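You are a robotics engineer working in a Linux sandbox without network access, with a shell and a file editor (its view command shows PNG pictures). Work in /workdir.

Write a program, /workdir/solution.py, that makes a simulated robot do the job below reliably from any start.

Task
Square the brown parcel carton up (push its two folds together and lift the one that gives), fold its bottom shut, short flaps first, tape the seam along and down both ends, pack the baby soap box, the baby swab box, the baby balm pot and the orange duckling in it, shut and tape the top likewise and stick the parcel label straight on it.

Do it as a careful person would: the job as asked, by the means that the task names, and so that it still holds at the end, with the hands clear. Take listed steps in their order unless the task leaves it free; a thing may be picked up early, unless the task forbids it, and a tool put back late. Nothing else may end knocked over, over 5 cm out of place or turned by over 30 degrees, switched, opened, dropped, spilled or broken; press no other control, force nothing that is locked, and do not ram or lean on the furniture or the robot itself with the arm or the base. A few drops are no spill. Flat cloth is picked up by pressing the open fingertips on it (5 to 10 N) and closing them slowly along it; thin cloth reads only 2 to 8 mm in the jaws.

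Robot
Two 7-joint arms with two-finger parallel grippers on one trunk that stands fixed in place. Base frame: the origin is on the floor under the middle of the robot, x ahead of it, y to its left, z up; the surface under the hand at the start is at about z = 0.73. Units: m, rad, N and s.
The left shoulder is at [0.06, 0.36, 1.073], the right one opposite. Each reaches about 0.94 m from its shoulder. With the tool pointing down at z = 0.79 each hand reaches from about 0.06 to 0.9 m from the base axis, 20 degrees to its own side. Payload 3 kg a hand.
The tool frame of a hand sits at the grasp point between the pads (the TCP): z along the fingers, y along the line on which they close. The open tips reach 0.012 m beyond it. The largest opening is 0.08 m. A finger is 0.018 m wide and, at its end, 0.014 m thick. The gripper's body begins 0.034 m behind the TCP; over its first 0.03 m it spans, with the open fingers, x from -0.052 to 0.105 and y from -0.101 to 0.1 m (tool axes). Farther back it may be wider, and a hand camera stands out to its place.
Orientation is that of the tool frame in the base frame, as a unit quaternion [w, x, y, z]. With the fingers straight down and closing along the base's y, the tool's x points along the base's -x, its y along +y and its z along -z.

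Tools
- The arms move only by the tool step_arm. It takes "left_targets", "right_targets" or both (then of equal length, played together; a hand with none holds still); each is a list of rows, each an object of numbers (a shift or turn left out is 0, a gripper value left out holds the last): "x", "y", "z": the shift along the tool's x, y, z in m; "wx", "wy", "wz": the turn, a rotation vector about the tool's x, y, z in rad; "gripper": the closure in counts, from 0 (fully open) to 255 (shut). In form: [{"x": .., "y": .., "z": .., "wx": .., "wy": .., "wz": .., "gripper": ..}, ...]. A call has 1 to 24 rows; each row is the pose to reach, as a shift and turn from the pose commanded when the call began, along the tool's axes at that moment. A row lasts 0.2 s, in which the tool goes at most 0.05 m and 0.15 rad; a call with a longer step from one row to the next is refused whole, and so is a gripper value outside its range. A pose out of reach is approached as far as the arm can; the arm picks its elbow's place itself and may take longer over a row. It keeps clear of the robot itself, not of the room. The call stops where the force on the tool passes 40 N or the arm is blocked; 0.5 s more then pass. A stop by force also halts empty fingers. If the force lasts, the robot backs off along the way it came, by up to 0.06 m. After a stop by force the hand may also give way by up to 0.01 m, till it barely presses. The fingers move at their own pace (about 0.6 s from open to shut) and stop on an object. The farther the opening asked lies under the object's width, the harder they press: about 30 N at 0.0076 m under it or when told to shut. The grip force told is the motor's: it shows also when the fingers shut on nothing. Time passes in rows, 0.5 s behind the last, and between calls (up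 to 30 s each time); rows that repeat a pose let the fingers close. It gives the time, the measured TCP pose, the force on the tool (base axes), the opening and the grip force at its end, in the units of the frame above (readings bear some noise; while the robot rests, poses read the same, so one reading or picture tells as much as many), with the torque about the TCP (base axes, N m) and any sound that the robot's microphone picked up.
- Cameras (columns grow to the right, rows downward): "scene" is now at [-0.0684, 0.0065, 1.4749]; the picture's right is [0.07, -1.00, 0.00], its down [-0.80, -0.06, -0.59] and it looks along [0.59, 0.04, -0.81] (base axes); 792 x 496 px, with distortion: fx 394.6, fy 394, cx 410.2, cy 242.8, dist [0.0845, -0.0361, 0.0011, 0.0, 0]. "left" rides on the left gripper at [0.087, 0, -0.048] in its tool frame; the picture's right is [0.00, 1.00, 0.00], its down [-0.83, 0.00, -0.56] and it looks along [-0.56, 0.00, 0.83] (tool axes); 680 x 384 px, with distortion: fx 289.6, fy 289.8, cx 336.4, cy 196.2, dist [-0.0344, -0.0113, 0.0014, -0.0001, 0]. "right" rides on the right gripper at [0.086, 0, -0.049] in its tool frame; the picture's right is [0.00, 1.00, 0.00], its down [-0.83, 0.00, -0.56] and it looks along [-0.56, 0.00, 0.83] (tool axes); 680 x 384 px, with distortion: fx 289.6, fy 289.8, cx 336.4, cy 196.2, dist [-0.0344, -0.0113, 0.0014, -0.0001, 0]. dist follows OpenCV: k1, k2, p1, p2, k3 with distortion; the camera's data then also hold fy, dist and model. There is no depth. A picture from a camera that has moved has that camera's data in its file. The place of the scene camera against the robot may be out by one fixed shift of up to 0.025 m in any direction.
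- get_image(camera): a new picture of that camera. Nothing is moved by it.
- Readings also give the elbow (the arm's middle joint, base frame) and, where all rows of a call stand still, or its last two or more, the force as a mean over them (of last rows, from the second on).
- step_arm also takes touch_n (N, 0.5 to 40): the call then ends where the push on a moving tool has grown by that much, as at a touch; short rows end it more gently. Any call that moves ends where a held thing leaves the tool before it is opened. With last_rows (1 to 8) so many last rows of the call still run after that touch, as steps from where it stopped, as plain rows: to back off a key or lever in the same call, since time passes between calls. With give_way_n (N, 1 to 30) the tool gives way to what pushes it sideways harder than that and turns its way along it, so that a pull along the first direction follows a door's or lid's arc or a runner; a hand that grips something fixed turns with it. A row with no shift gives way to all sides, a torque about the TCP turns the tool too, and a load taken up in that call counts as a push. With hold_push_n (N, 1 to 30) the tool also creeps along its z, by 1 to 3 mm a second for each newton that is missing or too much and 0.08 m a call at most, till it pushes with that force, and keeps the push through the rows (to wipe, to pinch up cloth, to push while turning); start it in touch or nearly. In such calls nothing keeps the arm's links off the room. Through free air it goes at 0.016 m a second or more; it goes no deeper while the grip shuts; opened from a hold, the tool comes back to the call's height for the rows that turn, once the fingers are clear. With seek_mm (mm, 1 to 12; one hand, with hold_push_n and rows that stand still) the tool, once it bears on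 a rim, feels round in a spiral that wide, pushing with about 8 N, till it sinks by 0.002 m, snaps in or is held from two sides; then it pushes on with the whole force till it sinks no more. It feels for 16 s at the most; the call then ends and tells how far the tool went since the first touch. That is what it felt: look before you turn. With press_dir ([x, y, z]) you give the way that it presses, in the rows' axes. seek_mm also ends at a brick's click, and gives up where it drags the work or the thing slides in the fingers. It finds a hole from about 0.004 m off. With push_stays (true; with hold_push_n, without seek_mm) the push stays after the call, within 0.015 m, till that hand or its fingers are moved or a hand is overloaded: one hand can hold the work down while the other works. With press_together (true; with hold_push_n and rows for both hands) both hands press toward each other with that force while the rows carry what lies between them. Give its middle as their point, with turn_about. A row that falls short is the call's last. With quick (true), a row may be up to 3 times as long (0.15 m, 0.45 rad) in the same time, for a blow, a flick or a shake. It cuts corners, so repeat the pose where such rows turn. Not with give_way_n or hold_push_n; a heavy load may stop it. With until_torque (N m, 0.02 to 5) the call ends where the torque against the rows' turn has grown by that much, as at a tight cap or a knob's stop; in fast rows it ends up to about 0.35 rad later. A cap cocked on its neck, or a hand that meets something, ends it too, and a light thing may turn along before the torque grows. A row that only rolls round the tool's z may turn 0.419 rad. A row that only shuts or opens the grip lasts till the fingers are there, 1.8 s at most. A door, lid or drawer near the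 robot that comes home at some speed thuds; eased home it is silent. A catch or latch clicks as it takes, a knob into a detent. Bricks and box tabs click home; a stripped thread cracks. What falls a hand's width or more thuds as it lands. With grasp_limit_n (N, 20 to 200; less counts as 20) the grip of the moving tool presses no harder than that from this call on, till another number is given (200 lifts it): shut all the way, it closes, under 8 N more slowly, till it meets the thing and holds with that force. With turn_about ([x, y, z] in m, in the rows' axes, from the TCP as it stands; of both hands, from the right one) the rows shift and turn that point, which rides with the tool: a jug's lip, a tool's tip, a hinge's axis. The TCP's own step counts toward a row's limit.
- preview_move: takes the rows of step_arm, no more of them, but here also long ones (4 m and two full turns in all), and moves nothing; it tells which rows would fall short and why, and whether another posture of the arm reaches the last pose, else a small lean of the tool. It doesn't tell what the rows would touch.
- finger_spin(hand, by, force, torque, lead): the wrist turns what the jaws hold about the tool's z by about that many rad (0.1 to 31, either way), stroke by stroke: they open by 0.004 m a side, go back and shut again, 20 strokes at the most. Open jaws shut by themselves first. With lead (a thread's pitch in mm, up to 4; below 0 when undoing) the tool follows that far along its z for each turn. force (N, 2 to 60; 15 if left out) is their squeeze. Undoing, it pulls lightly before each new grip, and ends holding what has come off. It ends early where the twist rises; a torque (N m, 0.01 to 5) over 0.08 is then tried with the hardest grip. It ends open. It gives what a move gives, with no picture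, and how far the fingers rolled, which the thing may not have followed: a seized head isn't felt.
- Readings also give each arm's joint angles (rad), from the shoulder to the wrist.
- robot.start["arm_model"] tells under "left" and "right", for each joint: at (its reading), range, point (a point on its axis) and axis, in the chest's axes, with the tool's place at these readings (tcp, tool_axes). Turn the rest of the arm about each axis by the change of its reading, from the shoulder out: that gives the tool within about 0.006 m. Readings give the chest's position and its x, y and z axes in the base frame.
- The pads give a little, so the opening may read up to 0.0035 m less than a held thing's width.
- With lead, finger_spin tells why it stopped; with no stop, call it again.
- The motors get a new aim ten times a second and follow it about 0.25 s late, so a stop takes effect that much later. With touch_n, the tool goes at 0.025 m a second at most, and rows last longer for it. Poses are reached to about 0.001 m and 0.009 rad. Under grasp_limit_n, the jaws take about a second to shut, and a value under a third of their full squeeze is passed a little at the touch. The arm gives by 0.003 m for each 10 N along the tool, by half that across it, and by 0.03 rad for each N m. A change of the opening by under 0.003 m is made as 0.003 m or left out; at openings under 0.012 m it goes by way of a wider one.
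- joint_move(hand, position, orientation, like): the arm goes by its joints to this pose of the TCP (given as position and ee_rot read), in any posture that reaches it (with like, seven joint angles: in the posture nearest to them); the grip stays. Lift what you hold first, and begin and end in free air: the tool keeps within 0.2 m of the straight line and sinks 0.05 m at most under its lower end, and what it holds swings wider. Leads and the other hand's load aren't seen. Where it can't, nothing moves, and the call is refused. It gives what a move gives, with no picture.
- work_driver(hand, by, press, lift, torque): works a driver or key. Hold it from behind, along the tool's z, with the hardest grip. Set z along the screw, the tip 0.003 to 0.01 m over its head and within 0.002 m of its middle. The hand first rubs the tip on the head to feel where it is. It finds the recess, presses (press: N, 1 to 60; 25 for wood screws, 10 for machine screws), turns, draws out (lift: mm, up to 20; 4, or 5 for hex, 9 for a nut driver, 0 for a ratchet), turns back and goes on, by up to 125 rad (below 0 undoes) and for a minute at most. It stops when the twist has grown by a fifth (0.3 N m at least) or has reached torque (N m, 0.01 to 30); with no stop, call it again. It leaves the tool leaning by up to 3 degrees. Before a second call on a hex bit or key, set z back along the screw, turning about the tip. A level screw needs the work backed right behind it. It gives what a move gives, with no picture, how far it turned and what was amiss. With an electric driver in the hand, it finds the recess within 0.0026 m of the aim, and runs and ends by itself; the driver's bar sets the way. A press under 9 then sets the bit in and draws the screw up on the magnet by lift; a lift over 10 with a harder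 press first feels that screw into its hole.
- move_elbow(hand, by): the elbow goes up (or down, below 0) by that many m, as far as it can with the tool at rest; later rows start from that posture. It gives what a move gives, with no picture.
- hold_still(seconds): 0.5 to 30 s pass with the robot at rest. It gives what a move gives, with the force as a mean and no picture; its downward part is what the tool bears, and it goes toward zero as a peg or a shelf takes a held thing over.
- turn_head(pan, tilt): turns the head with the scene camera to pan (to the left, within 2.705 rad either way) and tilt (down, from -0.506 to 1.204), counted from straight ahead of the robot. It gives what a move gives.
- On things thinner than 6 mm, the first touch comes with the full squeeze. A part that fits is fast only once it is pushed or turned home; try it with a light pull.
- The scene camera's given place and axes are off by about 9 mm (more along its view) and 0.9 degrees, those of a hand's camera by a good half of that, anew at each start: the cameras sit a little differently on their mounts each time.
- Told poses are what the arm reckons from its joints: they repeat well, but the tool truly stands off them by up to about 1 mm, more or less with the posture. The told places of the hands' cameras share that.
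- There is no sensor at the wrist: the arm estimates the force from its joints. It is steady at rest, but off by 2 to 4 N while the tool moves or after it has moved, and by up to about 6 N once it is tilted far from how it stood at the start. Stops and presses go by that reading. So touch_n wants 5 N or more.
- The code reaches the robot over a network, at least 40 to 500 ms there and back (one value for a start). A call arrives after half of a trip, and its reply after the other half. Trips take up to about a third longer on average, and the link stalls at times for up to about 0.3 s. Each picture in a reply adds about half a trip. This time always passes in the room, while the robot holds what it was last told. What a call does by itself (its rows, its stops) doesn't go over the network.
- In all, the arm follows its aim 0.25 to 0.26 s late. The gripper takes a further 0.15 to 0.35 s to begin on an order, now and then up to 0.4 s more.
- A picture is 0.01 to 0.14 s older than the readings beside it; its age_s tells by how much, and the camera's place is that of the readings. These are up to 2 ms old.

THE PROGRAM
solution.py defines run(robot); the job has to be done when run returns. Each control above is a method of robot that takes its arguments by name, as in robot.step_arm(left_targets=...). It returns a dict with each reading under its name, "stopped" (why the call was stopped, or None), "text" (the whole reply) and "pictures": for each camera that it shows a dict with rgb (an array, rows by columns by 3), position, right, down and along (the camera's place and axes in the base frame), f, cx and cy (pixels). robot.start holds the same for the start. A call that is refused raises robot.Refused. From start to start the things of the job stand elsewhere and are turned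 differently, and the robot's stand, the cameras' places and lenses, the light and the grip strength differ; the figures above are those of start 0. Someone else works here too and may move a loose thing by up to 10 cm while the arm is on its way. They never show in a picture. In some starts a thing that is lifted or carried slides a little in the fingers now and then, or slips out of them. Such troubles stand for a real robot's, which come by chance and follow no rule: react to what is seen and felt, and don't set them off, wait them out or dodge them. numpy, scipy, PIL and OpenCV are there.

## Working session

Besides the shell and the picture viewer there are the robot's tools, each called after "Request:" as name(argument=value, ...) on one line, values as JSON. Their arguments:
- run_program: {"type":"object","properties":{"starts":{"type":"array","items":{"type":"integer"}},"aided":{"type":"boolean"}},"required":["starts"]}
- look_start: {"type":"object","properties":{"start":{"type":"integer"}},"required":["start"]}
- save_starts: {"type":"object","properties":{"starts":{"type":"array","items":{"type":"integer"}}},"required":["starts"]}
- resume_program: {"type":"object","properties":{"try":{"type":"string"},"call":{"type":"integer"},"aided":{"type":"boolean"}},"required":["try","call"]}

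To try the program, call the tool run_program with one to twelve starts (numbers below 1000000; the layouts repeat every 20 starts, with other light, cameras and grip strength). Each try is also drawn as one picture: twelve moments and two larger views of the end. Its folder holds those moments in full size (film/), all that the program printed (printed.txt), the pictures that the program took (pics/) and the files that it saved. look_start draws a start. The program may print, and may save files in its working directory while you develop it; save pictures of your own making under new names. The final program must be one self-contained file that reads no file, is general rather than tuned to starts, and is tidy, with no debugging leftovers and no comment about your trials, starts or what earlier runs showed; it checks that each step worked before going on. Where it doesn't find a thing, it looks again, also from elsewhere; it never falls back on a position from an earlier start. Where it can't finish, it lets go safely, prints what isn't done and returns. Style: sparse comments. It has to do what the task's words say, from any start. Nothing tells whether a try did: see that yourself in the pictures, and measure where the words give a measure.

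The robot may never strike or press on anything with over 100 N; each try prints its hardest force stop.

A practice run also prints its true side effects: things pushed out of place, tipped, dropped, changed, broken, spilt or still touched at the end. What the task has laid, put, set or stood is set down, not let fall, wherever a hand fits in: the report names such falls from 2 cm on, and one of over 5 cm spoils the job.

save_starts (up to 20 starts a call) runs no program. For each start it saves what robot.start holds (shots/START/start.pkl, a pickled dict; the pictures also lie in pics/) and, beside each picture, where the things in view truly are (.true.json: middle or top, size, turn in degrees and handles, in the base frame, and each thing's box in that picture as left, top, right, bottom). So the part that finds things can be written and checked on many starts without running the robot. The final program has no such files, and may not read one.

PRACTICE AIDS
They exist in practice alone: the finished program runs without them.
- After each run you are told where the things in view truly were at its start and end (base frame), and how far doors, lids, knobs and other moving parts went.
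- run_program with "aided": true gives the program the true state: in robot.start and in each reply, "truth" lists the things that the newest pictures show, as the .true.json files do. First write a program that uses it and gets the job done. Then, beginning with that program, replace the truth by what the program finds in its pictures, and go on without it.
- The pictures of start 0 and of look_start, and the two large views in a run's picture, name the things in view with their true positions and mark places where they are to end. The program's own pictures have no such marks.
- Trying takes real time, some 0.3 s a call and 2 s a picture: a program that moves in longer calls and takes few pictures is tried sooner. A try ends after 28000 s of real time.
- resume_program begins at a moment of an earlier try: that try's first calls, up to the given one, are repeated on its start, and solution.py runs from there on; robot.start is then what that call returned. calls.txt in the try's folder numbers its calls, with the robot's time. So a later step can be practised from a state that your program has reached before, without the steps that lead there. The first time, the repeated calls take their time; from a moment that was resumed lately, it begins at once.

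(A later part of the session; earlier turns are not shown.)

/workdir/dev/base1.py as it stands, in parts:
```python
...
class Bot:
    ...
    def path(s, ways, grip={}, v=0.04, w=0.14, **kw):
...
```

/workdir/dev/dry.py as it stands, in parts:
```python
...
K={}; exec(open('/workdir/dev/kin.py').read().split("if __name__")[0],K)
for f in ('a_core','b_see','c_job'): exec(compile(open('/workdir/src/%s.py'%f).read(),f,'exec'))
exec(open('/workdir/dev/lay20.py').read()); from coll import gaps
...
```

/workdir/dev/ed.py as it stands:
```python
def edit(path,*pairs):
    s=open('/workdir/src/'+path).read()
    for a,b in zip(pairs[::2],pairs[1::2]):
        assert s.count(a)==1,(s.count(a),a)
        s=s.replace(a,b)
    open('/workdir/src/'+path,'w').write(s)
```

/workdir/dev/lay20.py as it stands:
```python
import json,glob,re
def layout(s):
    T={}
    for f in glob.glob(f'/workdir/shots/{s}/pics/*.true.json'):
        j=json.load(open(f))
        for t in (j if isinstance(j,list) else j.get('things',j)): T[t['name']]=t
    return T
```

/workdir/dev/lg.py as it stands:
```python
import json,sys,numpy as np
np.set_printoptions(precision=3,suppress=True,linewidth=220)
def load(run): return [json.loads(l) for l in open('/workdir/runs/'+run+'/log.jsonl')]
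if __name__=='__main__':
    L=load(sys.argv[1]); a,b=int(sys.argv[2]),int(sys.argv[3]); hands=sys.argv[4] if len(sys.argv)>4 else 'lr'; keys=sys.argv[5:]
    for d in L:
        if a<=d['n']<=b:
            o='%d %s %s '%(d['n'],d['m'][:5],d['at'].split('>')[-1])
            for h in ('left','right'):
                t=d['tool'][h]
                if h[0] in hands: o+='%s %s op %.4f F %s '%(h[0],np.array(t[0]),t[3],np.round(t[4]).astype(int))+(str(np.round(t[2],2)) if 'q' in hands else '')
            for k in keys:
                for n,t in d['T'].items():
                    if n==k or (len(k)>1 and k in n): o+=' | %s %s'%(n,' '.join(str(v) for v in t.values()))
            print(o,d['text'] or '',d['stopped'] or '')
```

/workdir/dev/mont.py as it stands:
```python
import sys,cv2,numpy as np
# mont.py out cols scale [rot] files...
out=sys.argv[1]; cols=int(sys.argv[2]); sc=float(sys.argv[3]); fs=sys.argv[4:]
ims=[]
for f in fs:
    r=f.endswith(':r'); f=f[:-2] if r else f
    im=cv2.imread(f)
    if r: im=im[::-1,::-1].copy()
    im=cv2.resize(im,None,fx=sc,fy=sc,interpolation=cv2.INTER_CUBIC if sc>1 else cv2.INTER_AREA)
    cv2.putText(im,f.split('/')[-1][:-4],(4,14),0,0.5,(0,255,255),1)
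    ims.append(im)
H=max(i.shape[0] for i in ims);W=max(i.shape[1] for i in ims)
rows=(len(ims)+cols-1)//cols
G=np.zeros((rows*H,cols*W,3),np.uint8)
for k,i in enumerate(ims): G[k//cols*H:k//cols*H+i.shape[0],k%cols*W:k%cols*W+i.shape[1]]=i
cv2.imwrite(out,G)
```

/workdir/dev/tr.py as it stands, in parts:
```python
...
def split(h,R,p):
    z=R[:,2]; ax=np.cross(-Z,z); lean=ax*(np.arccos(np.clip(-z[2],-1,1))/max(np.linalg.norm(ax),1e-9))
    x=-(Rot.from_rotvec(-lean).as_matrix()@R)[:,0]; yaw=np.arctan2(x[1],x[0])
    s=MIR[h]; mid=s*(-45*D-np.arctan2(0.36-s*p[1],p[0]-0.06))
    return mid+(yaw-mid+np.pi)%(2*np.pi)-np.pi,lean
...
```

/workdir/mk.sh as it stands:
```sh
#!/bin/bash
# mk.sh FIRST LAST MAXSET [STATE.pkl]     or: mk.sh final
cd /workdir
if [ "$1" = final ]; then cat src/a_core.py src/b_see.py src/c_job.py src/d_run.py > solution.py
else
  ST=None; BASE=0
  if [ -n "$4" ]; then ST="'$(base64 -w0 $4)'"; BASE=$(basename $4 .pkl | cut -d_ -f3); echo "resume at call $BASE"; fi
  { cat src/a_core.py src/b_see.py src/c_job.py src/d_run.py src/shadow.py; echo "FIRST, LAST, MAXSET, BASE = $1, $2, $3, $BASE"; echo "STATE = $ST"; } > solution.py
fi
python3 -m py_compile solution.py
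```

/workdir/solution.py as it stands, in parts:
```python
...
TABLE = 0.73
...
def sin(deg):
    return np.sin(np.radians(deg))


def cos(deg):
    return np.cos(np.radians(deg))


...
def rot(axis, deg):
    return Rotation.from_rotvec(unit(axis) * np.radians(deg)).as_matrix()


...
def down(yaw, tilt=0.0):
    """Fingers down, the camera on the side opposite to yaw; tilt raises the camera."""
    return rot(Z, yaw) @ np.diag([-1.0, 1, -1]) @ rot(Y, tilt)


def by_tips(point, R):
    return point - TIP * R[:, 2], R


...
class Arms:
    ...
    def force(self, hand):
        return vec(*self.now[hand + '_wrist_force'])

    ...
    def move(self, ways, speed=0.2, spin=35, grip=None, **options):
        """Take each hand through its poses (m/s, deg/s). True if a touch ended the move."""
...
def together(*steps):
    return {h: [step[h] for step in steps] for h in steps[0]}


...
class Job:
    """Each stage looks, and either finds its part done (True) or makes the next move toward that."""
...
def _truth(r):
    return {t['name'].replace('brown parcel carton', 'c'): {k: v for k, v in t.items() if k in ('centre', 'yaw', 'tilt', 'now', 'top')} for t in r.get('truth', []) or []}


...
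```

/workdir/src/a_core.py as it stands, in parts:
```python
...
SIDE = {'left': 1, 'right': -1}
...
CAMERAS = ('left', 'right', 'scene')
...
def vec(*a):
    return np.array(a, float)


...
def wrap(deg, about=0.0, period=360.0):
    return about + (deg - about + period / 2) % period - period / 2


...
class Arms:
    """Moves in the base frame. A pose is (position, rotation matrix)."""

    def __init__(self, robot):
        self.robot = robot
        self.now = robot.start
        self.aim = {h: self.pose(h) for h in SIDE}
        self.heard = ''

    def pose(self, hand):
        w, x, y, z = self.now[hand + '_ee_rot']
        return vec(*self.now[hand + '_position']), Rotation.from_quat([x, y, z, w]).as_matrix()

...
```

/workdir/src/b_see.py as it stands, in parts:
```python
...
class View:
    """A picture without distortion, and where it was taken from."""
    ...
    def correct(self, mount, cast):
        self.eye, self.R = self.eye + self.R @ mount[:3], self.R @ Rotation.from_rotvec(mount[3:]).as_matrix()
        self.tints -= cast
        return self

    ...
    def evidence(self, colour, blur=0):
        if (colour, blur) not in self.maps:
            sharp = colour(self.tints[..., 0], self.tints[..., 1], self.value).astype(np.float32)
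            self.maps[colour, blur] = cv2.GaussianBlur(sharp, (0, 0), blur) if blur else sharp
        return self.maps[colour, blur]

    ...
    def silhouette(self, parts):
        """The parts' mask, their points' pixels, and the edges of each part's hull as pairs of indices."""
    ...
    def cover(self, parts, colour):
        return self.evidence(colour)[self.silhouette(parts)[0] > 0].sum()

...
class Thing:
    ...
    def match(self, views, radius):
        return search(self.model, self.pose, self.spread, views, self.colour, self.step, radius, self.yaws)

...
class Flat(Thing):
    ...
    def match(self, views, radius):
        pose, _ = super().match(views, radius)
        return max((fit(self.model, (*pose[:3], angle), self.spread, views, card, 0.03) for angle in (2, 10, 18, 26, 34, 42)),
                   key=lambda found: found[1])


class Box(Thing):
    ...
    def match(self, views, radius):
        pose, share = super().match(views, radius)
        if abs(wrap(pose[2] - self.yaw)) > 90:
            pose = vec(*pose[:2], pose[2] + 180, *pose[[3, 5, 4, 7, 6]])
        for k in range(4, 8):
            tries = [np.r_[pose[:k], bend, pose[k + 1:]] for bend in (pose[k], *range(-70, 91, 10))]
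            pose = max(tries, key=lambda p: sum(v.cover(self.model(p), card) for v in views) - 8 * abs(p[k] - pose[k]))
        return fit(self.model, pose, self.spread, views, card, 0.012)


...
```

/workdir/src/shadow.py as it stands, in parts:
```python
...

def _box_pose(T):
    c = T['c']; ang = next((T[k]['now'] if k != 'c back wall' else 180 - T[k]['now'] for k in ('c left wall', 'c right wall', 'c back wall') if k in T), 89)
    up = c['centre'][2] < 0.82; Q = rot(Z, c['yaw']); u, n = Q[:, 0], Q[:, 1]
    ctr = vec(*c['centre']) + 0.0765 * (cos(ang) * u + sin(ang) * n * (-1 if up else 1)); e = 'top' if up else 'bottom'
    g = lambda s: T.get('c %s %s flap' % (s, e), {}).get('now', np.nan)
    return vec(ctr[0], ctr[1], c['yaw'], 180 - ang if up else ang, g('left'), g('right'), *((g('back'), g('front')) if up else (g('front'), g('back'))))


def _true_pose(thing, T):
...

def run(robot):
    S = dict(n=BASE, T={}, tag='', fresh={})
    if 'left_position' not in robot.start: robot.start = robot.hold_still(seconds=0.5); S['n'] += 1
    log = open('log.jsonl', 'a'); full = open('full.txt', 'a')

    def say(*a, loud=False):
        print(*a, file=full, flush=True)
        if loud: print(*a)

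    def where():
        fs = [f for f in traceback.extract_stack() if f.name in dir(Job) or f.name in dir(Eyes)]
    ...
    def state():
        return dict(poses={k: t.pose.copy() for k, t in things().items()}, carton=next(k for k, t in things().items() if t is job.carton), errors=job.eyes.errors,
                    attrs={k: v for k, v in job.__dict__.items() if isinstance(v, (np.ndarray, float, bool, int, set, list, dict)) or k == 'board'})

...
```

```bash
cd /workdir; ls runs/079_start55/state_2*; cat > dev/tb.py <<'E'

def trial(self):
    flat = self.flat; u = rot(Z, flat.yaw) @ X
    def ang():
        T = _truth(self.arms.now); return '%s/t%s/%.0f' % (T.get('c left wall', {}).get('now', 180 - T.get('c back wall', {}).get('now', np.nan)), T.get('c', {}).get('tilt'), (self.arms.force('right')[0] - self.arms.force('left')[0]) / 2)
    for ln, lf, zn, zf in VARS:
        def pinch(angle, gap, lift=0.0):
            near = flat.place - (0.009 + gap) * u + (TABLE + zn + 0.009 * sin(ln) + lift) * Z
            far = flat.place + (0.219 + 0.15 * cos(angle) + gap) * u
            far += (TABLE + zf + 0.009 * abs(sin(lf)) + 0.15 * (sin(angle) - sin(2)) + lift) * Z
            return {'left': by_tips(near, down(flat.yaw, -ln)), 'right': by_tips(far, down(flat.yaw, -lf))}
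        o = []
        self.move(together(pinch(2, 0.015), pinch(2, 0.002)), speed=0.03)
        for a, g in STEPS:
            self.move(pinch(a, g), speed=0.015); o.append(ang())
        self.move(together(pinch(2, -0.004), pinch(2, 0.015)), speed=0.03)
        print(ln, lf, zn, zf, *o, '->', ang())
    raise KeyboardInterrupt
Job.square = trial
E
mkt(){ ./mk.sh 2 2 0 $1; cat dev/tb.py >> solution.py; echo "$2" >> solution.py; }
python3 - <<'E'
import pickle,glob
f=sorted(glob.glob('/workdir/runs/079_start55/state_2_*'),key=lambda f:int(f[:-4].split('_')[-1]))[1]; s=pickle.load(open(f,'rb')); s['poses']['flat'][:]=0.330,-0.183,-1,2
pickle.dump(s,open('/workdir/dev/state_2_85.pkl','wb'))
E
mkt dev/state_2_85.pkl "VARS=[(5,0,.0008,.0008),(5,0,-.002,.0008),(12,0,.0008,.0008),(5,8,.0008,.0008),(5,-8,.0008,.0008),(12,8,.0008,.0008)]; STEPS=[(2,-0.007),(2,-0.011),(2,-0.013),(4,-0.013),(7,-0.013)]"
```

```text
runs/079_start55/state_2_130.pkl
runs/079_start55/state_2_51.pkl
runs/079_start55/state_2_67.pkl
runs/079_start55/state_2_92.pkl
resume at call 85
```

Request:
resume_program(try="079_start55", call=85, aided=true)

```text
start 55: the program ran to its end; ended at 187 s after 42 calls; force stops 0; side effects: none; picture: runs/080_start55/film.png
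truly, at the start (base frame, m): brown parcel carton middle [0.494, -0.199, 0.732], turned -15.0 degrees; baby soap box middle [0.432, 0.116, 0.754], turned 23.0 degrees; brown parcel carton inside top [0.481, -0.247, 0.808], turned -15.0 degrees; baby swab box middle [0.568, 0.09, 0.759], turned 33.0 degrees; baby balm pot middle [0.474, 0.039, 0.758], turned -61.0 degrees; orange duckling middle [0.525, 0.167, 0.761], turned -131.0 degrees; parcel label middle [0.747, 0.16, 0.805], turned -65.0 degrees; gift board middle [0.501, 0.105, 0.734], turned -61.0 degrees; brown parcel carton left bottom flap middle [0.441, -0.278, 0.738], turned to 0.0 degrees (shut 90.0, open 0.0); brown parcel carton front bottom flap middle [0.469, -0.29, 0.732], turned to 0.0 degrees (shut 90.0, open 0.0); brown parcel carton left wall middle [0.465, -0.191, 0.738], turned to 2.0 degrees (shut 90.0, open 0.0); brown parcel carton left top flap middle [0.489, -0.104, 0.738], turned to 0.0 degrees (shut 90.0, open 0.0); brown parcel carton front top flap middle [0.519, -0.109, 0.732], turned to 0.0 degrees (shut 90.0, open 0.0); brown parcel carton back bottom flap middle [0.614, -0.329, 0.741], turned to 0.0 degrees (shut 90.0, open 0.0); blue tape gun middle [0.565, -0.462, 0.759], turned -15.0 degrees; brown parcel carton back wall middle [0.639, -0.239, 0.741], turned to 178.0 degrees (shut 90.0, open 0.0)
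truly, at the end (base frame, m): brown parcel carton middle [0.434, -0.182, 0.732], turned -1.0 degrees; baby soap box middle [0.432, 0.116, 0.754], turned 23.0 degrees; brown parcel carton inside top [0.433, -0.232, 0.808], turned -1.0 degrees; baby swab box middle [0.568, 0.09, 0.759], turned 33.0 degrees; baby balm pot middle [0.474, 0.039, 0.758], turned -61.0 degrees; orange duckling middle [0.525, 0.167, 0.761], turned -131.0 degrees; parcel label middle [0.747, 0.16, 0.805], turned -65.0 degrees; brown parcel carton left wall middle [0.404, -0.182, 0.738], turned to 2.0 degrees (shut 90.0, open 0.0); brown parcel carton back wall middle [0.584, -0.185, 0.741], turned to 178.0 degrees (shut 90.0, open 0.0); brown parcel carton left bottom flap middle [0.402, -0.271, 0.738], turned to 0.0 degrees (shut 90.0, open 0.0); brown parcel carton left top flap middle [0.406, -0.092, 0.738], turned to 0.0 degrees (shut 90.0, open 0.0); brown parcel carton back bottom flap middle [0.582, -0.279, 0.741], turned to 0.5 degrees (shut 90.0, open 0.0); brown parcel carton front bottom flap middle [0.432, -0.276, 0.732], turned to 0.0 degrees (shut 90.0, open 0.0); brown parcel carton back top flap middle [0.586, -0.091, 0.741], turned to 0.5 degrees (shut 90.0, open 0.0); brown parcel carton front top flap middle [0.436, -0.088, 0.732], turned to 0.0 degrees (shut 90.0, open 0.0); parcel leaflet middle [0.899, -0.261, 0.863], turned -83.0 degrees
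truly, parts that move: brown parcel carton left bottom flap turns from 90 (shut) to 0 (open) degrees: 0 at the start, 0 to 0 on the way, 0 at the end; brown parcel carton front bottom flap turns from 90 (shut) to 0 (open) degrees: 0 at the start, 0 to 0 on the way, 0 at the end; brown parcel carton left wall turns from 90 (shut) to 0 (open) degrees: 2 at the start, 2 to 9.2 on the way, 2 at the end; brown parcel carton left top flap turns from 90 (shut) to 0 (open) degrees: 0 at the start, 0 to 0 on the way, 0 at the end; brown parcel carton front top flap turns from 90 (shut) to 0 (open) degrees: 0 at the start, 0 to 0 on the way, 0 at the end; brown parcel carton back bottom flap turns from 90 (shut) to 0 (open) degrees: 0 at the start, 0 to 0.6 on the way, 0.5 at the end; brown parcel carton back wall turns from 90 (shut) to 0 (open) degrees: 178 at the start, 170.8 to 178 on the way, 178 at the end; brown parcel carton back top flap turns from 90 (shut) to 0 (open) degrees: 0 at the start, 0 to 0.6 on the way, 0.5 at the end
5 0 0.0008 0.0008 2.0/t0/16 2.9/t0/25 3.9/t0/29 6.1/t0/29 9.2/t0/28 -> 2.0/t0/-0
5 0 -0.002 0.0008 2.0/t0/16 2.0/t1/25 2.0/t1/28 2.0/t2/28 2.0/t3/29 -> 2.0/t0/-0
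12 0 0.0008 0.0008 2.0/t0/16 2.0/t1/24 2.1/t1/28 2.1/t2/28 2.1/t3/29 -> 2.0/t0/0
5 8 0.0008 0.0008 2.0/t1/17 2.0/t1/26 2.0/t1/30 2.0/t2/30 2.0/t3/31 -> 2.0/t0/1
5 -8 0.0008 0.0008 2.0/t0/15 2.0/t1/23 2.0/t1/29 2.0/t2/28 2.0/t3/29 -> 2.0/t0/1
12 8 0.0008 0.0008 2.0/t0/15 2.0/t1/25 2.1/t1/29 2.1/t2/29 2.1/t3/31 -> 2.0/t0/0
```

```bash
cd /workdir; mkt(){ ./mk.sh 2 2 0 $1; cat dev/tb.py >> solution.py; echo "$2" >> solution.py; }
mkt dev/state_2_85.pkl "VARS=[(5,0,z,.0008) for z in (.0008,-.0007,.0023,.0038)]+[(1.5,0,z,.0008) for z in (.0008,-.0007,.0023,.0038)]+[(5,l,.0008,.0008) for l in (-3,-1.5,1.5,3,0)]+[(-1,0,.0008,.0008),(3,0,.0008,.0008)]; STEPS=[(2,-0.011),(2,-0.013),(2,-0.015),(2,-0.016),(7,-0.016)]"
```

```text
resume at call 85
```

Request:
resume_program(try="079_start55", call=85, aided=true)

```text
start 55: the program ran to its end; ended at 269 s after 105 calls; force stops 0; side effects: none; picture: runs/081_start55/film.png
truly, at the start (base frame, m): brown parcel carton middle [0.494, -0.199, 0.732], turned -15.0 degrees; baby soap box middle [0.432, 0.116, 0.754], turned 23.0 degrees; brown parcel carton inside top [0.481, -0.247, 0.808], turned -15.0 degrees; baby swab box middle [0.568, 0.09, 0.759], turned 33.0 degrees; baby balm pot middle [0.474, 0.039, 0.758], turned -61.0 degrees; orange duckling middle [0.525, 0.167, 0.761], turned -131.0 degrees; parcel label middle [0.747, 0.16, 0.805], turned -65.0 degrees; gift board middle [0.501, 0.105, 0.734], turned -61.0 degrees; brown parcel carton left bottom flap middle [0.441, -0.278, 0.738], turned to 0.0 degrees (shut 90.0, open 0.0); brown parcel carton front bottom flap middle [0.469, -0.29, 0.732], turned to 0.0 degrees (shut 90.0, open 0.0); brown parcel carton left wall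 middle [0.465, -0.191, 0.738], turned to 2.0 degrees (shut 90.0, open 0.0); brown parcel carton left top flap middle [0.489, -0.104, 0.738], turned to 0.0 degrees (shut 90.0, open 0.0); brown parcel carton front top flap middle [0.519, -0.109, 0.732], turned to 0.0 degrees (shut 90.0, open 0.0); brown parcel carton back bottom flap middle [0.614, -0.329, 0.741], turned to 0.0 degrees (shut 90.0, open 0.0); blue tape gun middle [0.565, -0.462, 0.759], turned -15.0 degrees; brown parcel carton back wall middle [0.639, -0.239, 0.741], turned to 178.0 degrees (shut 90.0, open 0.0)
truly, at the end (base frame, m): brown parcel carton middle [0.435, -0.18, 0.732], turned -1.0 degrees; baby soap box middle [0.432, 0.116, 0.754], turned 23.0 degrees; baby swab box middle [0.568, 0.09, 0.759], turned 33.0 degrees; baby balm pot middle [0.474, 0.039, 0.758], turned -61.0 degrees; orange duckling middle [0.525, 0.167, 0.761], turned -131.0 degrees; brown parcel carton left wall middle [0.405, -0.179, 0.738], turned to 2.0 degrees (shut 90.0, open 0.0); brown parcel carton back wall middle [0.585, -0.183, 0.741], turned to 178.0 degrees (shut 90.0, open 0.0); brown parcel carton left bottom flap middle [0.403, -0.269, 0.738], turned to 0.0 degrees (shut 90.0, open 0.0); brown parcel carton left top flap middle [0.407, -0.089, 0.738], turned to 0.0 degrees (shut 90.0, open 0.0); brown parcel carton back bottom flap middle [0.583, -0.277, 0.741], turned to 0.5 degrees (shut 90.0, open 0.0); brown parcel carton front bottom flap middle [0.433, -0.274, 0.732], turned to 0.0 degrees (shut 90.0, open 0.0); brown parcel carton back top flap middle [0.587, -0.089, 0.741], turned to 0.5 degrees (shut 90.0, open 0.0); brown parcel carton front top flap middle [0.437, -0.086, 0.732], turned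 to 0.0 degrees (shut 90.0, open 0.0); parcel leaflet middle [0.899, -0.261, 0.863], turned -83.0 degrees; gift board middle [0.501, 0.105, 0.734], turned -61.0 degrees; label feeder middle [0.771, 0.171, 0.767], turned -65.0 degrees
truly, parts that move: brown parcel carton left bottom flap turns from 90 (shut) to 0 (open) degrees: 0 at the start, 0 to 0 on the way, 0 at the end; brown parcel carton front bottom flap turns from 90 (shut) to 0 (open) degrees: 0 at the start, 0 to 0 on the way, 0 at the end; brown parcel carton left wall turns from 90 (shut) to 0 (open) degrees: 2 at the start, 2 to 10.4 on the way, 2 at the end; brown parcel carton left top flap turns from 90 (shut) to 0 (open) degrees: 0 at the start, 0 to 0 on the way, 0 at the end; brown parcel carton front top flap turns from 90 (shut) to 0 (open) degrees: 0 at the start, 0 to 0 on the way, 0 at the end; brown parcel carton back bottom flap turns from 90 (shut) to 0 (open) degrees: 0 at the start, 0 to 0.5 on the way, 0.5 at the end; brown parcel carton back wall turns from 90 (shut) to 0 (open) degrees: 178 at the start, 169.6 to 178 on the way, 178 at the end; brown parcel carton back top flap turns from 90 (shut) to 0 (open) degrees: 0.5 at the start, 0.5 to 0.5 on the way, 0.5 at the end
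5 0 0.0008 0.0008 3.4/t0/25 3.8/t0/29 4.0/t0/34 4.5/t0/36 9.7/t0/34 -> 2.0/t0/0
5 0 -0.0007 0.0008 2.0/t1/24 2.0/t1/28 2.0/t1/31 4.4/t0/34 9.5/t0/33 -> 2.0/t0/0
5 0 0.0023 0.0008 2.0/t1/24 2.1/t1/29 2.1/t1/33 2.1/t1/35 2.1/t3/35 -> 2.0/t0/-0
5 0 0.0038 0.0008 2.0/t1/24 2.0/t1/29 2.1/t1/34 2.1/t1/37 2.1/t3/36 -> 2.0/t0/0
1.5 0 0.0008 0.0008 2.0/t1/25 2.0/t1/30 4.6/t0/35 4.7/t0/37 10.1/t0/36 -> 2.0/t0/0
1.5 0 -0.0007 0.0008 2.0/t1/26 2.0/t1/29 4.5/t0/34 4.6/t0/36 10.1/t0/35 -> 2.0/t0/0
1.5 0 0.0023 0.0008 2.0/t1/26 3.8/t0/30 4.4/t0/34 4.9/t0/36 10.1/t0/35 -> 2.0/t0/-0
1.5 0 0.0038 0.0008 2.1/t1/24 2.1/t1/30 2.1/t1/34 2.1/t1/37 2.1/t3/36 -> 2.0/t0/0
5 -3 0.0008 0.0008 2.1/t0/24 2.5/t0/28 2.9/t0/33 2.9/t0/35 8.4/t0/35 -> 2.0/t0/0
5 -1.5 0.0008 0.0008 2.1/t0/25 3.5/t0/28 4.1/t0/33 4.2/t0/35 9.6/t0/34 -> 2.0/t0/0
5 1.5 0.0008 0.0008 2.0/t1/24 4.1/t0/27 4.7/t0/31 5.2/t0/34 10.1/t0/32 -> 2.0/t0/-0
5 3 0.0008 0.0008 3.9/t0/25 4.5/t0/28 4.8/t0/32 5.1/t0/35 10.4/t0/34 -> 2.0/t0/1
5 0 0.0008 0.0008 2.0/t1/25 4.0/t0/28 4.7/t0/33 4.8/t0/35 10.1/t0/34 -> 2.0/t0/-0
-1 0 0.0008 0.0008 2.0/t1/25 2.0/t1/28 4.7/t0/33 4.8/t0/34 10.2/t0/35 -> 2.0/t0/0
3 0 0.0008 0.0008 2.0/t1/26 2.0/t1/30 4.6/t0/33 4.9/t0/35 10.2/t0/34 -> 2.0/t0/-0
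```

```bash
cd /workdir; grep -A30 '== 7 ' runs/079_start49/full.txt | cut -c1-150 | head -14; python3 dev/lg.py 079_start49 355 373 l soap balm | cut -c1-210 | grep -v 'joint\|look'; echo;  grep -A30 '== 10 ' runs/079_start45/full.txt | cut -c1-150 | head -20; python3 dev/lg.py 079_start45 425 476 l duck | cut -c1-150 | grep  'pack\|let_go'
```

```text
== 7 pack the baby soap box call 359 t=752
  363 find soap 0.338 0.269 3 err 2 -2 -1 4 share 1.00
    at 372 step:1464 <lambda>:781 pack:1259
== 7 pack the baby soap box call 375 t=780
  379 find carton 0.466 -0.160 268 91 -44 -46 -41 -46 err -0 1 0 -1 0 -1 2 -1 tilt 89 share 0.79
  383 find soap 0.357 0.247 4 err 1 -0 -0 4 share 1.00
    at 388 step:1464 <lambda>:781 pack:1259
357 get_i snap:649 l [0.421 0.5   1.12 ] op 0.0000 F [ 2  0 -1]  | baby soap box [0.336, 0.271, 0.754] 4.0 0 | baby balm pot [0.351, 0.184, 0.758] -80.0 0  
359 get_i snap:649 l [0.421 0.5   1.12 ] op 0.0000 F [1 1 0]  | baby soap box [0.336, 0.271, 0.754] 4.0 0 | baby balm pot [0.351, 0.184, 0.758] -80.0 0  
363 get_i snap:649 l [0.366 0.242 0.975] op 0.0799 F [ 1  2 -2]  | baby soap box [0.336, 0.271, 0.754] 4.0 0 | baby balm pot [0.351, 0.184, 0.758] -80.0 0  
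364 step_ pack:1250 l [0.366 0.242 1.   ] op 0.0799 F [ 0  3 -1]  | baby soap box [0.336, 0.271, 0.754] 4.0 0 | baby balm pot [0.351, 0.184, 0.758] -80.0 0  
366 step_ pack:1250 l [0.341 0.27  0.817] op 0.0657 F [-1  3  0]  | baby soap box [0.34, 0.266, 0.754] 4.0 0 | baby balm pot [0.351, 0.184, 0.758] -80.0 0  
367 get_i snap:649 l [0.341 0.27  0.817] op 0.0657 F [-1  3  0]  | baby soap box [0.356, 0.247, 0.754] 4.0 0 | baby balm pot [0.351, 0.184, 0.758] -80.0 0  
368 step_ pack:1250 l [0.342 0.27  1.   ] op 0.0657 F [0 2 0]  | baby soap box [0.356, 0.247, 0.754] 4.0 0 | baby balm pot [0.351, 0.184, 0.758] -80.0 0  
370 step_ pack:1250 l [0.361 0.249 0.813] op 0.0657 F [0 3 1]  | baby soap box [0.356, 0.247, 0.754] 4.0 0 | baby balm pot [0.351, 0.184, 0.758] -80.0 0  
371 get_i snap:649 l [0.361 0.249 0.813] op 0.0657 F [0 3 1]  | baby soap box [0.356, 0.247, 0.754] 4.0 0 | baby balm pot [0.351, 0.184, 0.758] -80.0 0  
372 step_ pack:1258 l [0.362 0.249 0.792] op 0.0657 F [ 3  2 -1]  | baby soap box [0.356, 0.247, 0.754] 4.0 0 | baby balm pot [0.351, 0.184, 0.758] -81.0 0  stopped in row 6 (left hand): the force on the tool c
373 hold_ let_go:788 l [0.362 0.249 0.792] op 0.0657 F [ 3  2 -1]  | baby soap box [0.356, 0.247, 0.754] 4.0 0 | baby balm pot [0.351, 0.184, 0.758] -81.0 0  

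== 10 pack the orange duckling call 416 t=910
  422 find carton 0.464 -0.170 267 92 -45 -45 -44 -44 err 0 0 0 -0 -1 -1 -0 -0 share 0.74
  426 find duckling 0.475 0.213 -11 err -1 1 1 3 share 0.98
    at 431 step:1464 <lambda>:781 pack:1259
== 10 pack the orange duckling call 434 t=948
  438 find carton 0.463 -0.170 267 93 -44 -45 -43 -44 err -0 1 0 0 -1 -1 1 -0 share 0.73
  442 find duckling 0.475 0.213 -12 err -1 1 -0 6 share 1.00
    at 449 step:1464 <lambda>:781 pack:1268 carry:200 rise:196 move:175
== 10 pack the orange duckling call 452 t=984
  461 find carton 0.463 -0.170 267 93 -45 -45 -43 -44 err -0 0 0 -0 -2 -1 1 -1 share 0.76
  465 find duckling 0.473 0.215 332 err -1 1 -1 6 share 0.99
  ! 473 pack:1268 ['heard: thud']
    at 473 step:1464 <lambda>:781 pack:1268 carry:204 move:175
427 step_ pack:1250 l [0.504 0.185 1.   ] op 0.0798 F [ 0  0 -1]  | orange duckling [0.476, 0.212, 0.761] 168.0 0  
428 joint pack:1250 l [0.477 0.213 1.   ] op 0.0798 F [ 0  1 -1]  | orange duckling [0.476, 0.212, 0.761] 168.0 0  
429 step_ pack:1250 l [0.477 0.212 0.809] op 0.0537 F [1 0 0]  | orange duckling [0.476, 0.212, 0.761] 168.0 0  
431 step_ pack:1258 l [0.477 0.213 0.779] op 0.0537 F [-2  0  1]  | orange duckling [0.476, 0.212, 0.761] 168.0 0  stopped in row 8 (left hand): the f
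432 hold_ let_go:788 l [0.477 0.213 0.779] op 0.0537 F [-2  0  1]  | orange duckling [0.476, 0.212, 0.761] 168.0 0  
433 step_ let_go:800 l [0.477 0.213 1.08 ] op 0.0537 F [ 0  0 -1]  | orange duckling [0.476, 0.212, 0.761] 168.0 0  
434 joint let_go:801 l [0.419 0.501 1.121] op 0.0537 F [1 1 0]  | orange duckling [0.476, 0.212, 0.761] 168.0 0  
443 step_ pack:1250 l [0.502 0.185 1.   ] op 0.0798 F [0 1 0]  | orange duckling [0.476, 0.212, 0.761] 168.0 0  
444 joint pack:1250 l [0.477 0.212 1.   ] op 0.0798 F [ 0  0 -1]  | orange duckling [0.476, 0.212, 0.761] 168.0 0  
445 step_ pack:1250 l [0.476 0.212 0.812] op 0.0537 F [ 0  0 -1]  | orange duckling [0.476, 0.212, 0.761] 168.0 0  
447 step_ pack:1258 l [0.477 0.212 0.767] op 0.0537 F [ 0  1 -1]  | orange duckling [0.476, 0.212, 0.761] 168.0 0  
448 step_ pack:1260 l [0.478 0.211 0.769] op 0.0350 F [0 0 4]  | orange duckling [0.476, 0.212, 0.761] 166.0 1  
449 step_ pack:1268 l [0.477 0.211 0.818] op 0.0260 F [0 1 0]  | orange duckling [0.474, 0.214, 0.761] 153.0 0  stopped in row 2 (left hand): the held
450 hold_ let_go:788 l [0.476 0.211 0.818] op 0.0000 F [0 0 0]  | orange duckling [0.474, 0.214, 0.761] 153.0 0  
451 step_ let_go:800 l [0.476 0.211 1.081] op 0.0000 F [ 0  0 -1]  | orange duckling [0.474, 0.214, 0.761] 153.0 0  
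452 joint let_go:801 l [0.421 0.499 1.12 ] op 0.0000 F [0 0 1]  | orange duckling [0.474, 0.214, 0.761] 153.0 0  
466 step_ pack:1250 l [0.502 0.187 1.   ] op 0.0798 F [-1  1 -2]  | orange duckling [0.474, 0.214, 0.761] 153.0 0  
467 joint pack:1250 l [0.475 0.214 1.   ] op 0.0798 F [0 1 0]  | orange duckling [0.474, 0.214, 0.761] 153.0 0  
468 step_ pack:1250 l [0.475 0.214 0.811] op 0.0548 F [0 1 0]  | orange duckling [0.474, 0.214, 0.761] 153.0 0  
470 step_ pack:1258 l [0.474 0.214 0.766] op 0.0548 F [1 1 1]  | orange duckling [0.474, 0.214, 0.761] 153.0 0  
471 step_ pack:1260 l [0.475 0.214 0.766] op 0.0385 F [1 1 1]  | orange duckling [0.474, 0.214, 0.761] 153.0 0  
472 step_ pack:1268 l [0.475 0.214 1.   ] op 0.0385 F [0 0 0]  | orange duckling [0.474, 0.214, 0.995] 153.0 0  
473 step_ pack:1268 l [ 0.485 -0.012  1.   ] op 0.0305 F [ 0  2 -2]  | orange duckling [0.42, 0.171, 0.772] -68.0 45 ['heard: thud'] stopped in row 15
```

```bash
cd /workdir; cat > dev/pic.py <<'E'
"""pic.py RUN CALL...: path of the picture taken at these get_image calls"""
import sys,glob,json,numpy as np
def pic(run,n):
    d=next(d for d in map(json.loads,open('/workdir/runs/%s/log.jsonl'%run)) if d['n']==n)
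    c=[f for f in sorted(glob.glob('/workdir/runs/%s/pics/*_%s.json'%(run,d['cam']))) if np.allclose(json.load(open(f))['position'],d['pos'],atol=2e-5)]
    L=[e['n'] for e in map(json.loads,open('/workdir/runs/%s/log.jsonl'%run)) if e.get('cam')==d['cam']]
    A=sorted(glob.glob('/workdir/runs/%s/pics/*_%s.png'%(run,d['cam'])),key=lambda f:int(f.split('/')[-1].split('_')[0]))
    return A[len(A)-len(L)+L.index(n)]
if __name__=='__main__': print(*[pic(sys.argv[1],int(n)) for n in sys.argv[2:]])
E
python3 dev/mont.py /tmp/m.png 2 1 $(python3 dev/pic.py 079_start45 426 430) $(python3 dev/pic.py 079_start49 367 371)  $(python3 dev/pic.py 079_start41 477 479); python3 dev/lg.py 079_start53 478 488 lr 'back top' 'front top' | grep -v get_i | cut -c1-230
```

```text
478 step_ fold_longs:1014 l [ 0.344 -0.06   0.885] op 0.0030 F [-1 -2  0] r [ 0.458 -0.158  0.85 ] op 0.0798 F [0 1 4]  | c back top flap [0.356, -0.159, 0.871] -42.7 | c front top flap [0.563, -0.158, 0.873] -45.7  
479 step_ fold_longs:1016 l [ 0.404 -0.061  0.899] op 0.0030 F [-4 -2  2] r [ 0.458 -0.159  0.851] op 0.0798 F [4 0 4]  | c back top flap [0.396, -0.159, 0.881] 18.1 | c front top flap [0.565, -0.159, 0.87] -45.7  
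480 step_ fold_longs:1016 l [ 0.429 -0.062  0.882] op 0.0030 F [-5 -2  6] r [ 0.458 -0.159  0.851] op 0.0798 F [3 0 4]  | c back top flap [0.413, -0.16, 0.87] 49.5 | c front top flap [0.565, -0.159, 0.87] -45.7  
481 step_ fold_longs:1017 l [ 0.43  -0.062  0.882] op 0.0030 F [-4 -2  6] r [ 0.478 -0.159  0.946] op 0.0798 F [ 1  2 -2]  | c back top flap [0.414, -0.16, 0.87] 49.2 | c front top flap [0.566, -0.159, 0.87] -45.7  
482 step_ fold_longs:1018 l [ 0.44  -0.062  0.865] op 0.0030 F [-1 -2  7] r [ 0.478 -0.158  0.946] op 0.0798 F [ 0  2 -1]  | c back top flap [0.42, -0.16, 0.859] 68.8 | c front top flap [0.566, -0.159, 0.87] -45.7  
483 step_ fold_longs:1019 l [ 0.44  -0.062  0.864] op 0.0030 F [-3 -4  2] r [ 0.424 -0.157  0.876] op 0.0796 F [-1  4  6]  | c back top flap [0.42, -0.159, 0.857] 70.4 | c front top flap [0.565, -0.158, 0.872] -45.7  
484 step_ fold_longs:1020 l [ 0.44  -0.061  0.865] op 0.0091 F [-3 -1  5] r [ 0.425 -0.157  0.875] op 0.0796 F [0 3 4]  | c back top flap [0.421, -0.16, 0.857] 70.6 | c front top flap [0.566, -0.158, 0.871] -45.7  
485 step_ fold_longs:1021 l [ 0.44  -0.022  0.863] op 0.0099 F [-1 -3  0] r [ 0.425 -0.158  0.875] op 0.0794 F [0 3 4]  | c back top flap [0.42, -0.16, 0.857] 71.0 | c front top flap [0.565, -0.158, 0.872] -45.7  
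486 step_ fold_longs:1022 l [ 0.44  -0.022  0.863] op 0.0099 F [-1 -3  0] r [ 0.427 -0.158  0.857] op 0.0796 F [-6 -1 18]  | c back top flap [0.422, -0.16, 0.844] 90.3 | c front top flap [0.564, -0.158, 0.873] -45.7  
487 step_ fold_longs:1023 l [ 0.485 -0.007  0.866] op 0.0101 F [0 0 0] r [ 0.428 -0.158  0.858] op 0.0796 F [0 1 3]  | c back top flap [0.422, -0.16, 0.844] 89.6 | c front top flap [0.565, -0.158, 0.872] -45.7  stopped in row 6 (l
488 hold_ let_go:788 l [ 0.485 -0.007  0.867] op 0.0000 F [-1  0  1] r [ 0.428 -0.158  0.858] op 0.0796 F [0 1 4]  | c back top flap [0.422, -0.16, 0.844] 89.5 | c front top flap [0.565, -0.158, 0.872] -45.7  
```

View /tmp/m.png

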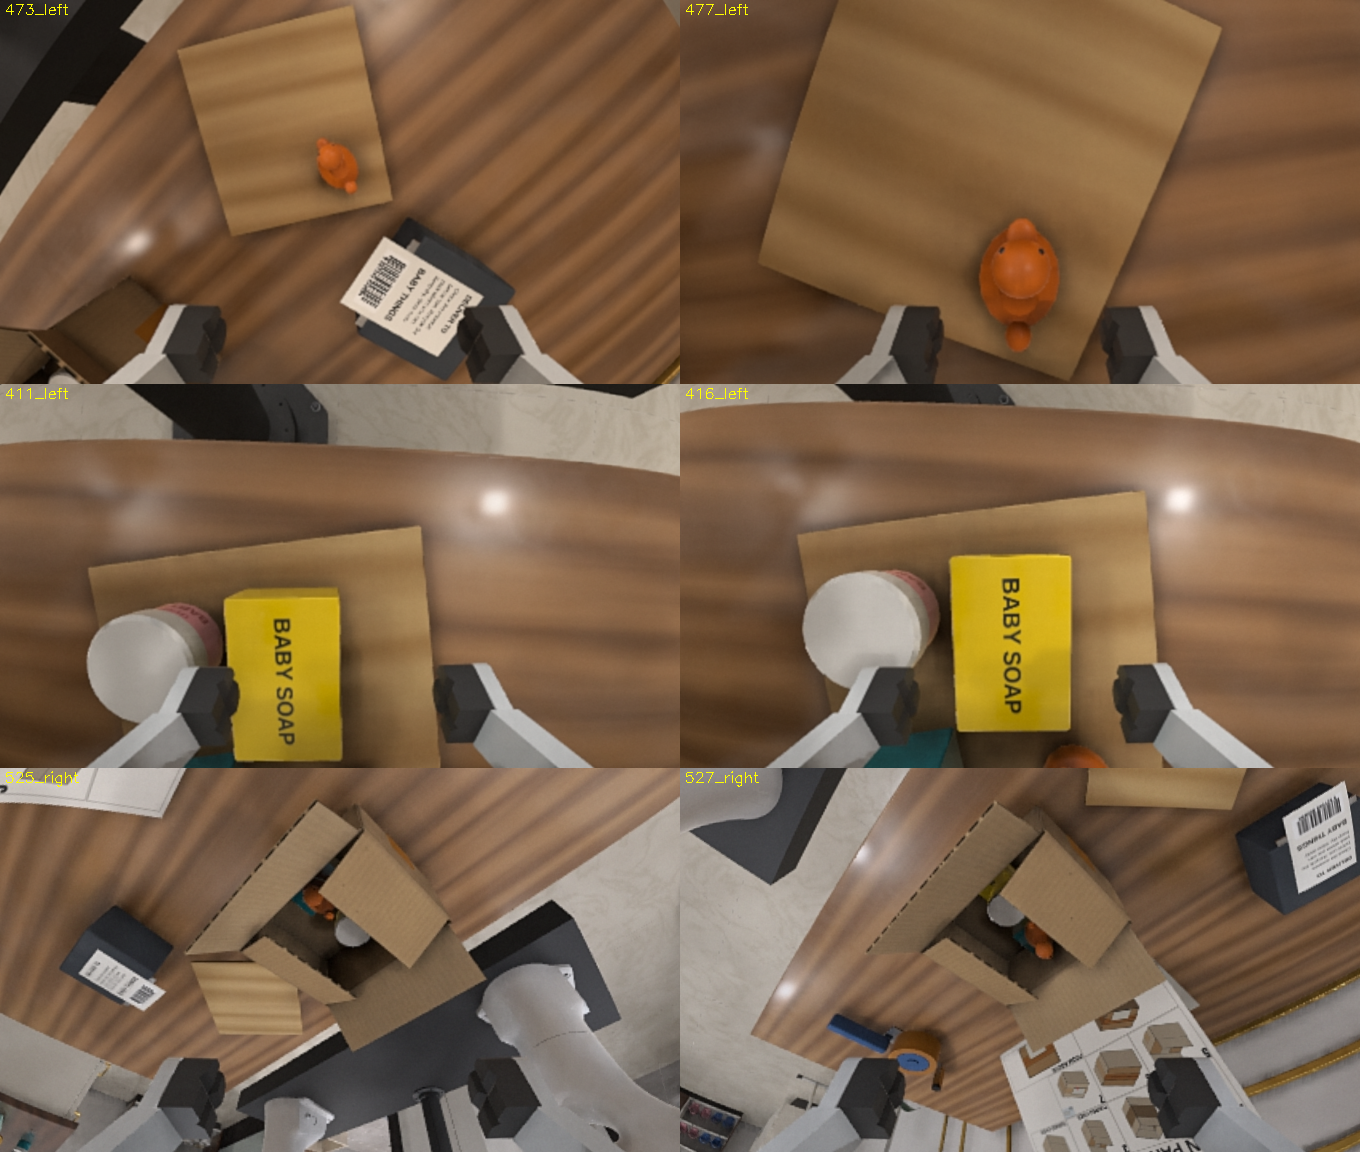

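```bash
cd /workdir; cat > dev/data2.py <<'E'
import json,glob,pickle,os,sys,numpy as np
from PIL import Image
for f in ('a_core','b_see','c_job'): exec(compile(open('/workdir/src/%s.py'%f).read(),f,'exec'))
_s=open('/workdir/src/shadow.py').read(); exec(_s[_s.index('def _box_pose'):_s.index('def run(robot)')])
np.set_printoptions(precision=3,suppress=True,linewidth=200)
class Run:
    def __init__(s,name):
        s.d='/workdir/runs/'+name; s.name=name; s.L=[json.loads(l) for l in open(s.d+'/log.jsonl')]
        st=sorted(glob.glob(s.d+'/state_*.pkl'),key=lambda f:int(f[:-4].split('_')[-1]))[-1]; s.state=pickle.load(open(st,'rb')); s.errors=s.state['errors']; s.f={}
        for c in CAMERAS:
            N=[e['n'] for e in s.L if e.get('cam')==c]; A=sorted(glob.glob(s.d+'/pics/*_%s.png'%c),key=lambda f:int(f.split('/')[-1].split('_')[0]))
            s.f.update(zip(N,A[len(A)-len(N):]))
        s.by={e['n']:e for e in s.L}
    def view(s,n,raw=False):
        j=json.load(open(s.f[n][:-3]+'json')); j['rgb']=np.array(Image.open(s.f[n]).convert('RGB')); v=View(s.by[n]['cam'],j)
        return v if raw else v.correct(*s.errors[v.camera])
    def finds(s,fn='find'):
        """(key, guess, calls, truth) of each find or confirm"""
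        cur=None; T={}
        for e in s.L:
            T=dict(T,**e['T'])
            inside=(fn+':') in e['at'] and (fn!='find' or 'look' in e['at'])
            if e['m']=='get_image' and inside:
                if cur and cur[0:2]==tuple(e['tag']) and e['n']-cur[2][-1]<=5: cur[2].append(e['n']); cur[3].update(e['T'])
                else:
                    if cur: yield cur
                    cur=(*e['tag'],[e['n']],dict(e['T']))
        if cur: yield cur
def things():
    class R:
        start={h+k:v for h in SIDE for k,v in (('_position',[0,0,0]),('_ee_rot',[1,0,0,0]))}
    j=Job(R); return dict(flat=j.flat,inverted=j.inverted,upright=j.upright,gun=j.gun,label=j.label,**{g.name:g for g in j.gifts})
def runs(*g): return [Run(os.path.basename(d)) for p in g for d in sorted(glob.glob('/workdir/runs/'+p)) if os.path.exists(d+'/log.jsonl')]
E
cat > dev/x8.py <<'E'
exec(open('/workdir/dev/data2.py').read())
from multiprocessing import Pool
def one(name):
    r=Run(name); o=[]; seen=set()
    for key,guess,ns,T in r.finds():
        if key not in('inverted','upright') or len(ns)<2: continue
        k=(key,*np.round(guess,0)[2:]); 
        if k in seen: continue
        seen.add(k)
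        t=things()[key]; t.pose=vec(*guess); t.pose,sh=t.match([r.view(n) for n in ns[-2:]],0.12); tp=_true_pose(t,T)
        if tp is None: continue
        e=t.pose-tp; e[:2]*=1e3; e[2]=wrap(e[2],0,180); o.append((name,ns[-1],e,sh,t.pose))
    return o
if __name__=='__main__':
    A=sum(Pool(2).map(one,[r.name for r in runs(*sys.argv[1:])]),[]); E=np.array([a[2] for a in A])
    print(len(A),'rms',np.sqrt(np.nanmean(E**2,0)).round(1),'share min %.2f'%min(a[3] for a in A))
    for n,c,e,sh,p in A:
        if np.nanmax(abs(e)/vec(5,5,2.5,5,14,14,14,14))>1: print(n,c,e.round(0),p[4:].round(0),'%.2f'%sh)
E
time python3 dev/x8.py '076*' '079*'; python3 - <<'E'
exec(open('/workdir/dev/lay20.py').read())
T=layout(0)
for k in ('gift board','label feeder','parcel leaflet','orange duckling'): print(k,{a:b for a,b in T.get(k,{}).items() if a in('size',)})
E
```

```text
200 rms [ 1.3  1.3  0.5  1.5 16.4  5.9  4.1  4.3] share min 0.61
076_start0 202 [ 2. -2. -0. -2. -2. -4. 17.  9.] [84. 84. 62. 61.] 0.68
076_start0 525 [ 1. -2.  0. -2. -2. -2. 10. 14.] [85. 85. 60. 59.] 0.72
076_start10 191 [ 1. -2.  0. -3. -2. -2.  6. 14.] [85. 85. 52. 65.] 0.66
076_start10 204 [ 3. -2.  0. -2. -2. -3. 14. 11.] [85. 84. 60. 62.] 0.67
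076_start10 527 [ 2. -1.  0. -3. -4. -1. 10. 16.] [83. 86. 61. 62.] 0.72
076_start10 617 [  1.  -0.  -0.   2. -48.   1.   9.  -3.] [42. 90. 99. 87.] 0.73
076_start10 653 [  2.  -0.  -1.   2. -51.   1.   8.  -3.] [39. 91. 98. 87.] 0.70
076_start19 191 [ 0. -1. -0. -2. -2.  0. 14.  4.] [85. 88. 59. 55.] 0.73
079_start41 479 [  3.   1.   0.  -1. -70.   0.  -3.   2.] [ -8.  63. -46. -40.] 0.68
079_start41 496 [  3.   0.   0.  -1. -73.  -3.  -3.   2.] [ -7.  63. -46. -40.] 0.69
079_start41 547 [  3.   0.   0.  -1. -76.  -5.  -3.   3.] [ -9.  63. -46. -39.] 0.67
079_start41 564 [  3.   1.   0.  -1. -74.  -6.  -3.   3.] [ -7.  62. -46. -40.] 0.69
079_start41 598 [  2.   1.   0.  -1. -76.  -5.  -2.   2.] [ -8.  63. -46. -40.] 0.71
079_start53 495 [ -0.   1.   0.  -1. -21. -24.   0.   2.] [ 64.  64.  49. -44.] 0.81
079_start57 521 [ 1.  0. -0. -2. -2. -0.  8. 22.] [85. 88. 60. 66.] 0.72
079_start58 256 [ -0.   0.  -1.   2.   0. -53.  -6.  -6.] [90. 37. 84. 84.] 0.74
079_start58 269 [  2.  -0.  -0.   2.   0. -50.  -9.   2.] [90. 40. 81. 92.] 0.74
079_start58 467 [ -1.   1.   0.  -1. -72.  -0.   1.  -0.] [ -9.  62. -42. -44.] 0.75
079_start58 484 [ -1.   1.   0.  -2. -75.  -4.   1.   0.] [ -8.  62. -42. -43.] 0.71
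079_start58 501 [ -1.   1.   0.  -2. -69.  -6.   1.  -0.] [ -1.  62. -42. -43.] 0.74
079_start58 637 [ -1.   1.   0.  -2. -69.  -7.   1.  -0.] [ -0.  62. -42. -43.] 0.75
gift board {'size': [0.19, 0.21, 0.008]}
label feeder {'size': [0.12, 0.118, 0.075]}
parcel leaflet {}
orange duckling {'size': [0.051, 0.04, 0.047]}
real	0m42.688s
user	1m7.372s
sys	0m3.850s
```

```bash
cd /workdir; cat > dev/e1.py <<'E'
import sys; sys.path.insert(0,'/workdir/dev')
from ed import edit
edit('b_see.py',
"""        return self.evidence(colour)[self.silhouette(parts)[0] > 0].sum()""",
"""        \"\"\"The wrong colour within the silhouette weighs more than the right one, which other things may share.\"\"\"
        return np.minimum(self.evidence(colour)[self.silhouette(parts)[0] > 0], 0.3).sum()""",
"- 8 * abs(p[k] - pose[k]))","- 3 * abs(p[k] - pose[k]))")
E
python3 dev/e1.py; python3 dev/x8.py '076*' '079*'
```

```text
200 rms [1.3 1.3 0.6 1.5 4.4 4.5 6.2 5.9] share min 0.61
076_start0 191 [ 1. -2. -0. -1. -6. -3. 14.  4.] [81. 84. 59. 56.] 0.78
076_start0 202 [ 2. -2. -0. -2. -2. -4. 17.  9.] [84. 84. 62. 61.] 0.68
076_start0 525 [ 1. -2. -0. -2. -3. -3. 35. 15.] [84. 84. 85. 60.] 0.70
076_start10 191 [ 1. -2. -0. -3. -1. -2.  6. 16.] [86. 85. 51. 66.] 0.67
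076_start10 204 [ 3. -2.  0. -2. -1. -3. 38. 11.] [86. 84. 84. 62.] 0.68
076_start10 527 [ 2. -1.  0. -3. -3. -1. 11. 38.] [84. 86. 62. 84.] 0.68
076_start10 653 [  2.  -0.  -1.   2. -51.   1.   8.  -3.] [39. 91. 98. 87.] 0.70
076_start19 191 [ 0. -1. -0. -2. -2.  0. 14.  4.] [85. 88. 59. 55.] 0.73
076_start19 518 [-0. -1. -0. -2. -4. -3.  4. 14.] [83. 84. 54. 60.] 0.72
079_start41 203 [-0. -1. -1.  0. -4. -2. 19.  5.] [83. 85. 63. 56.] 0.79
079_start42 517 [-1.  1. -1. -1. -5. -3. 24. 14.] [84. 85. 76. 59.] 0.67
079_start45 190 [-0.  0. -0. -1. -5. -4. 18.  4.] [82. 84. 62. 56.] 0.75
079_start53 190 [ 1. -0. -0. -2. -3. -3.  2. 21.] [84. 84. 47. 73.] 0.69
079_start53 495 [ -0.   1.   0.  -1. -21. -24.   0.   2.] [ 64.  64.  49. -44.] 0.81
079_start53 540 [ 0. -0. -0. -1. -4. -5. 23. 11.] [85. 84. 76. 56.] 0.73
079_start57 521 [ 1. -0.  0. -2. -3. -2. 15. 46.] [85. 86. 67. 90.] 0.71
079_start58 190 [ 0.  1. -2.  1. -4. -4. 15.  2.] [83. 84. 59. 54.] 0.70
079_start58 269 [  2.  -0.  -1.   2.   0. -50. -10.  -2.] [90. 40. 80. 88.] 0.76
```

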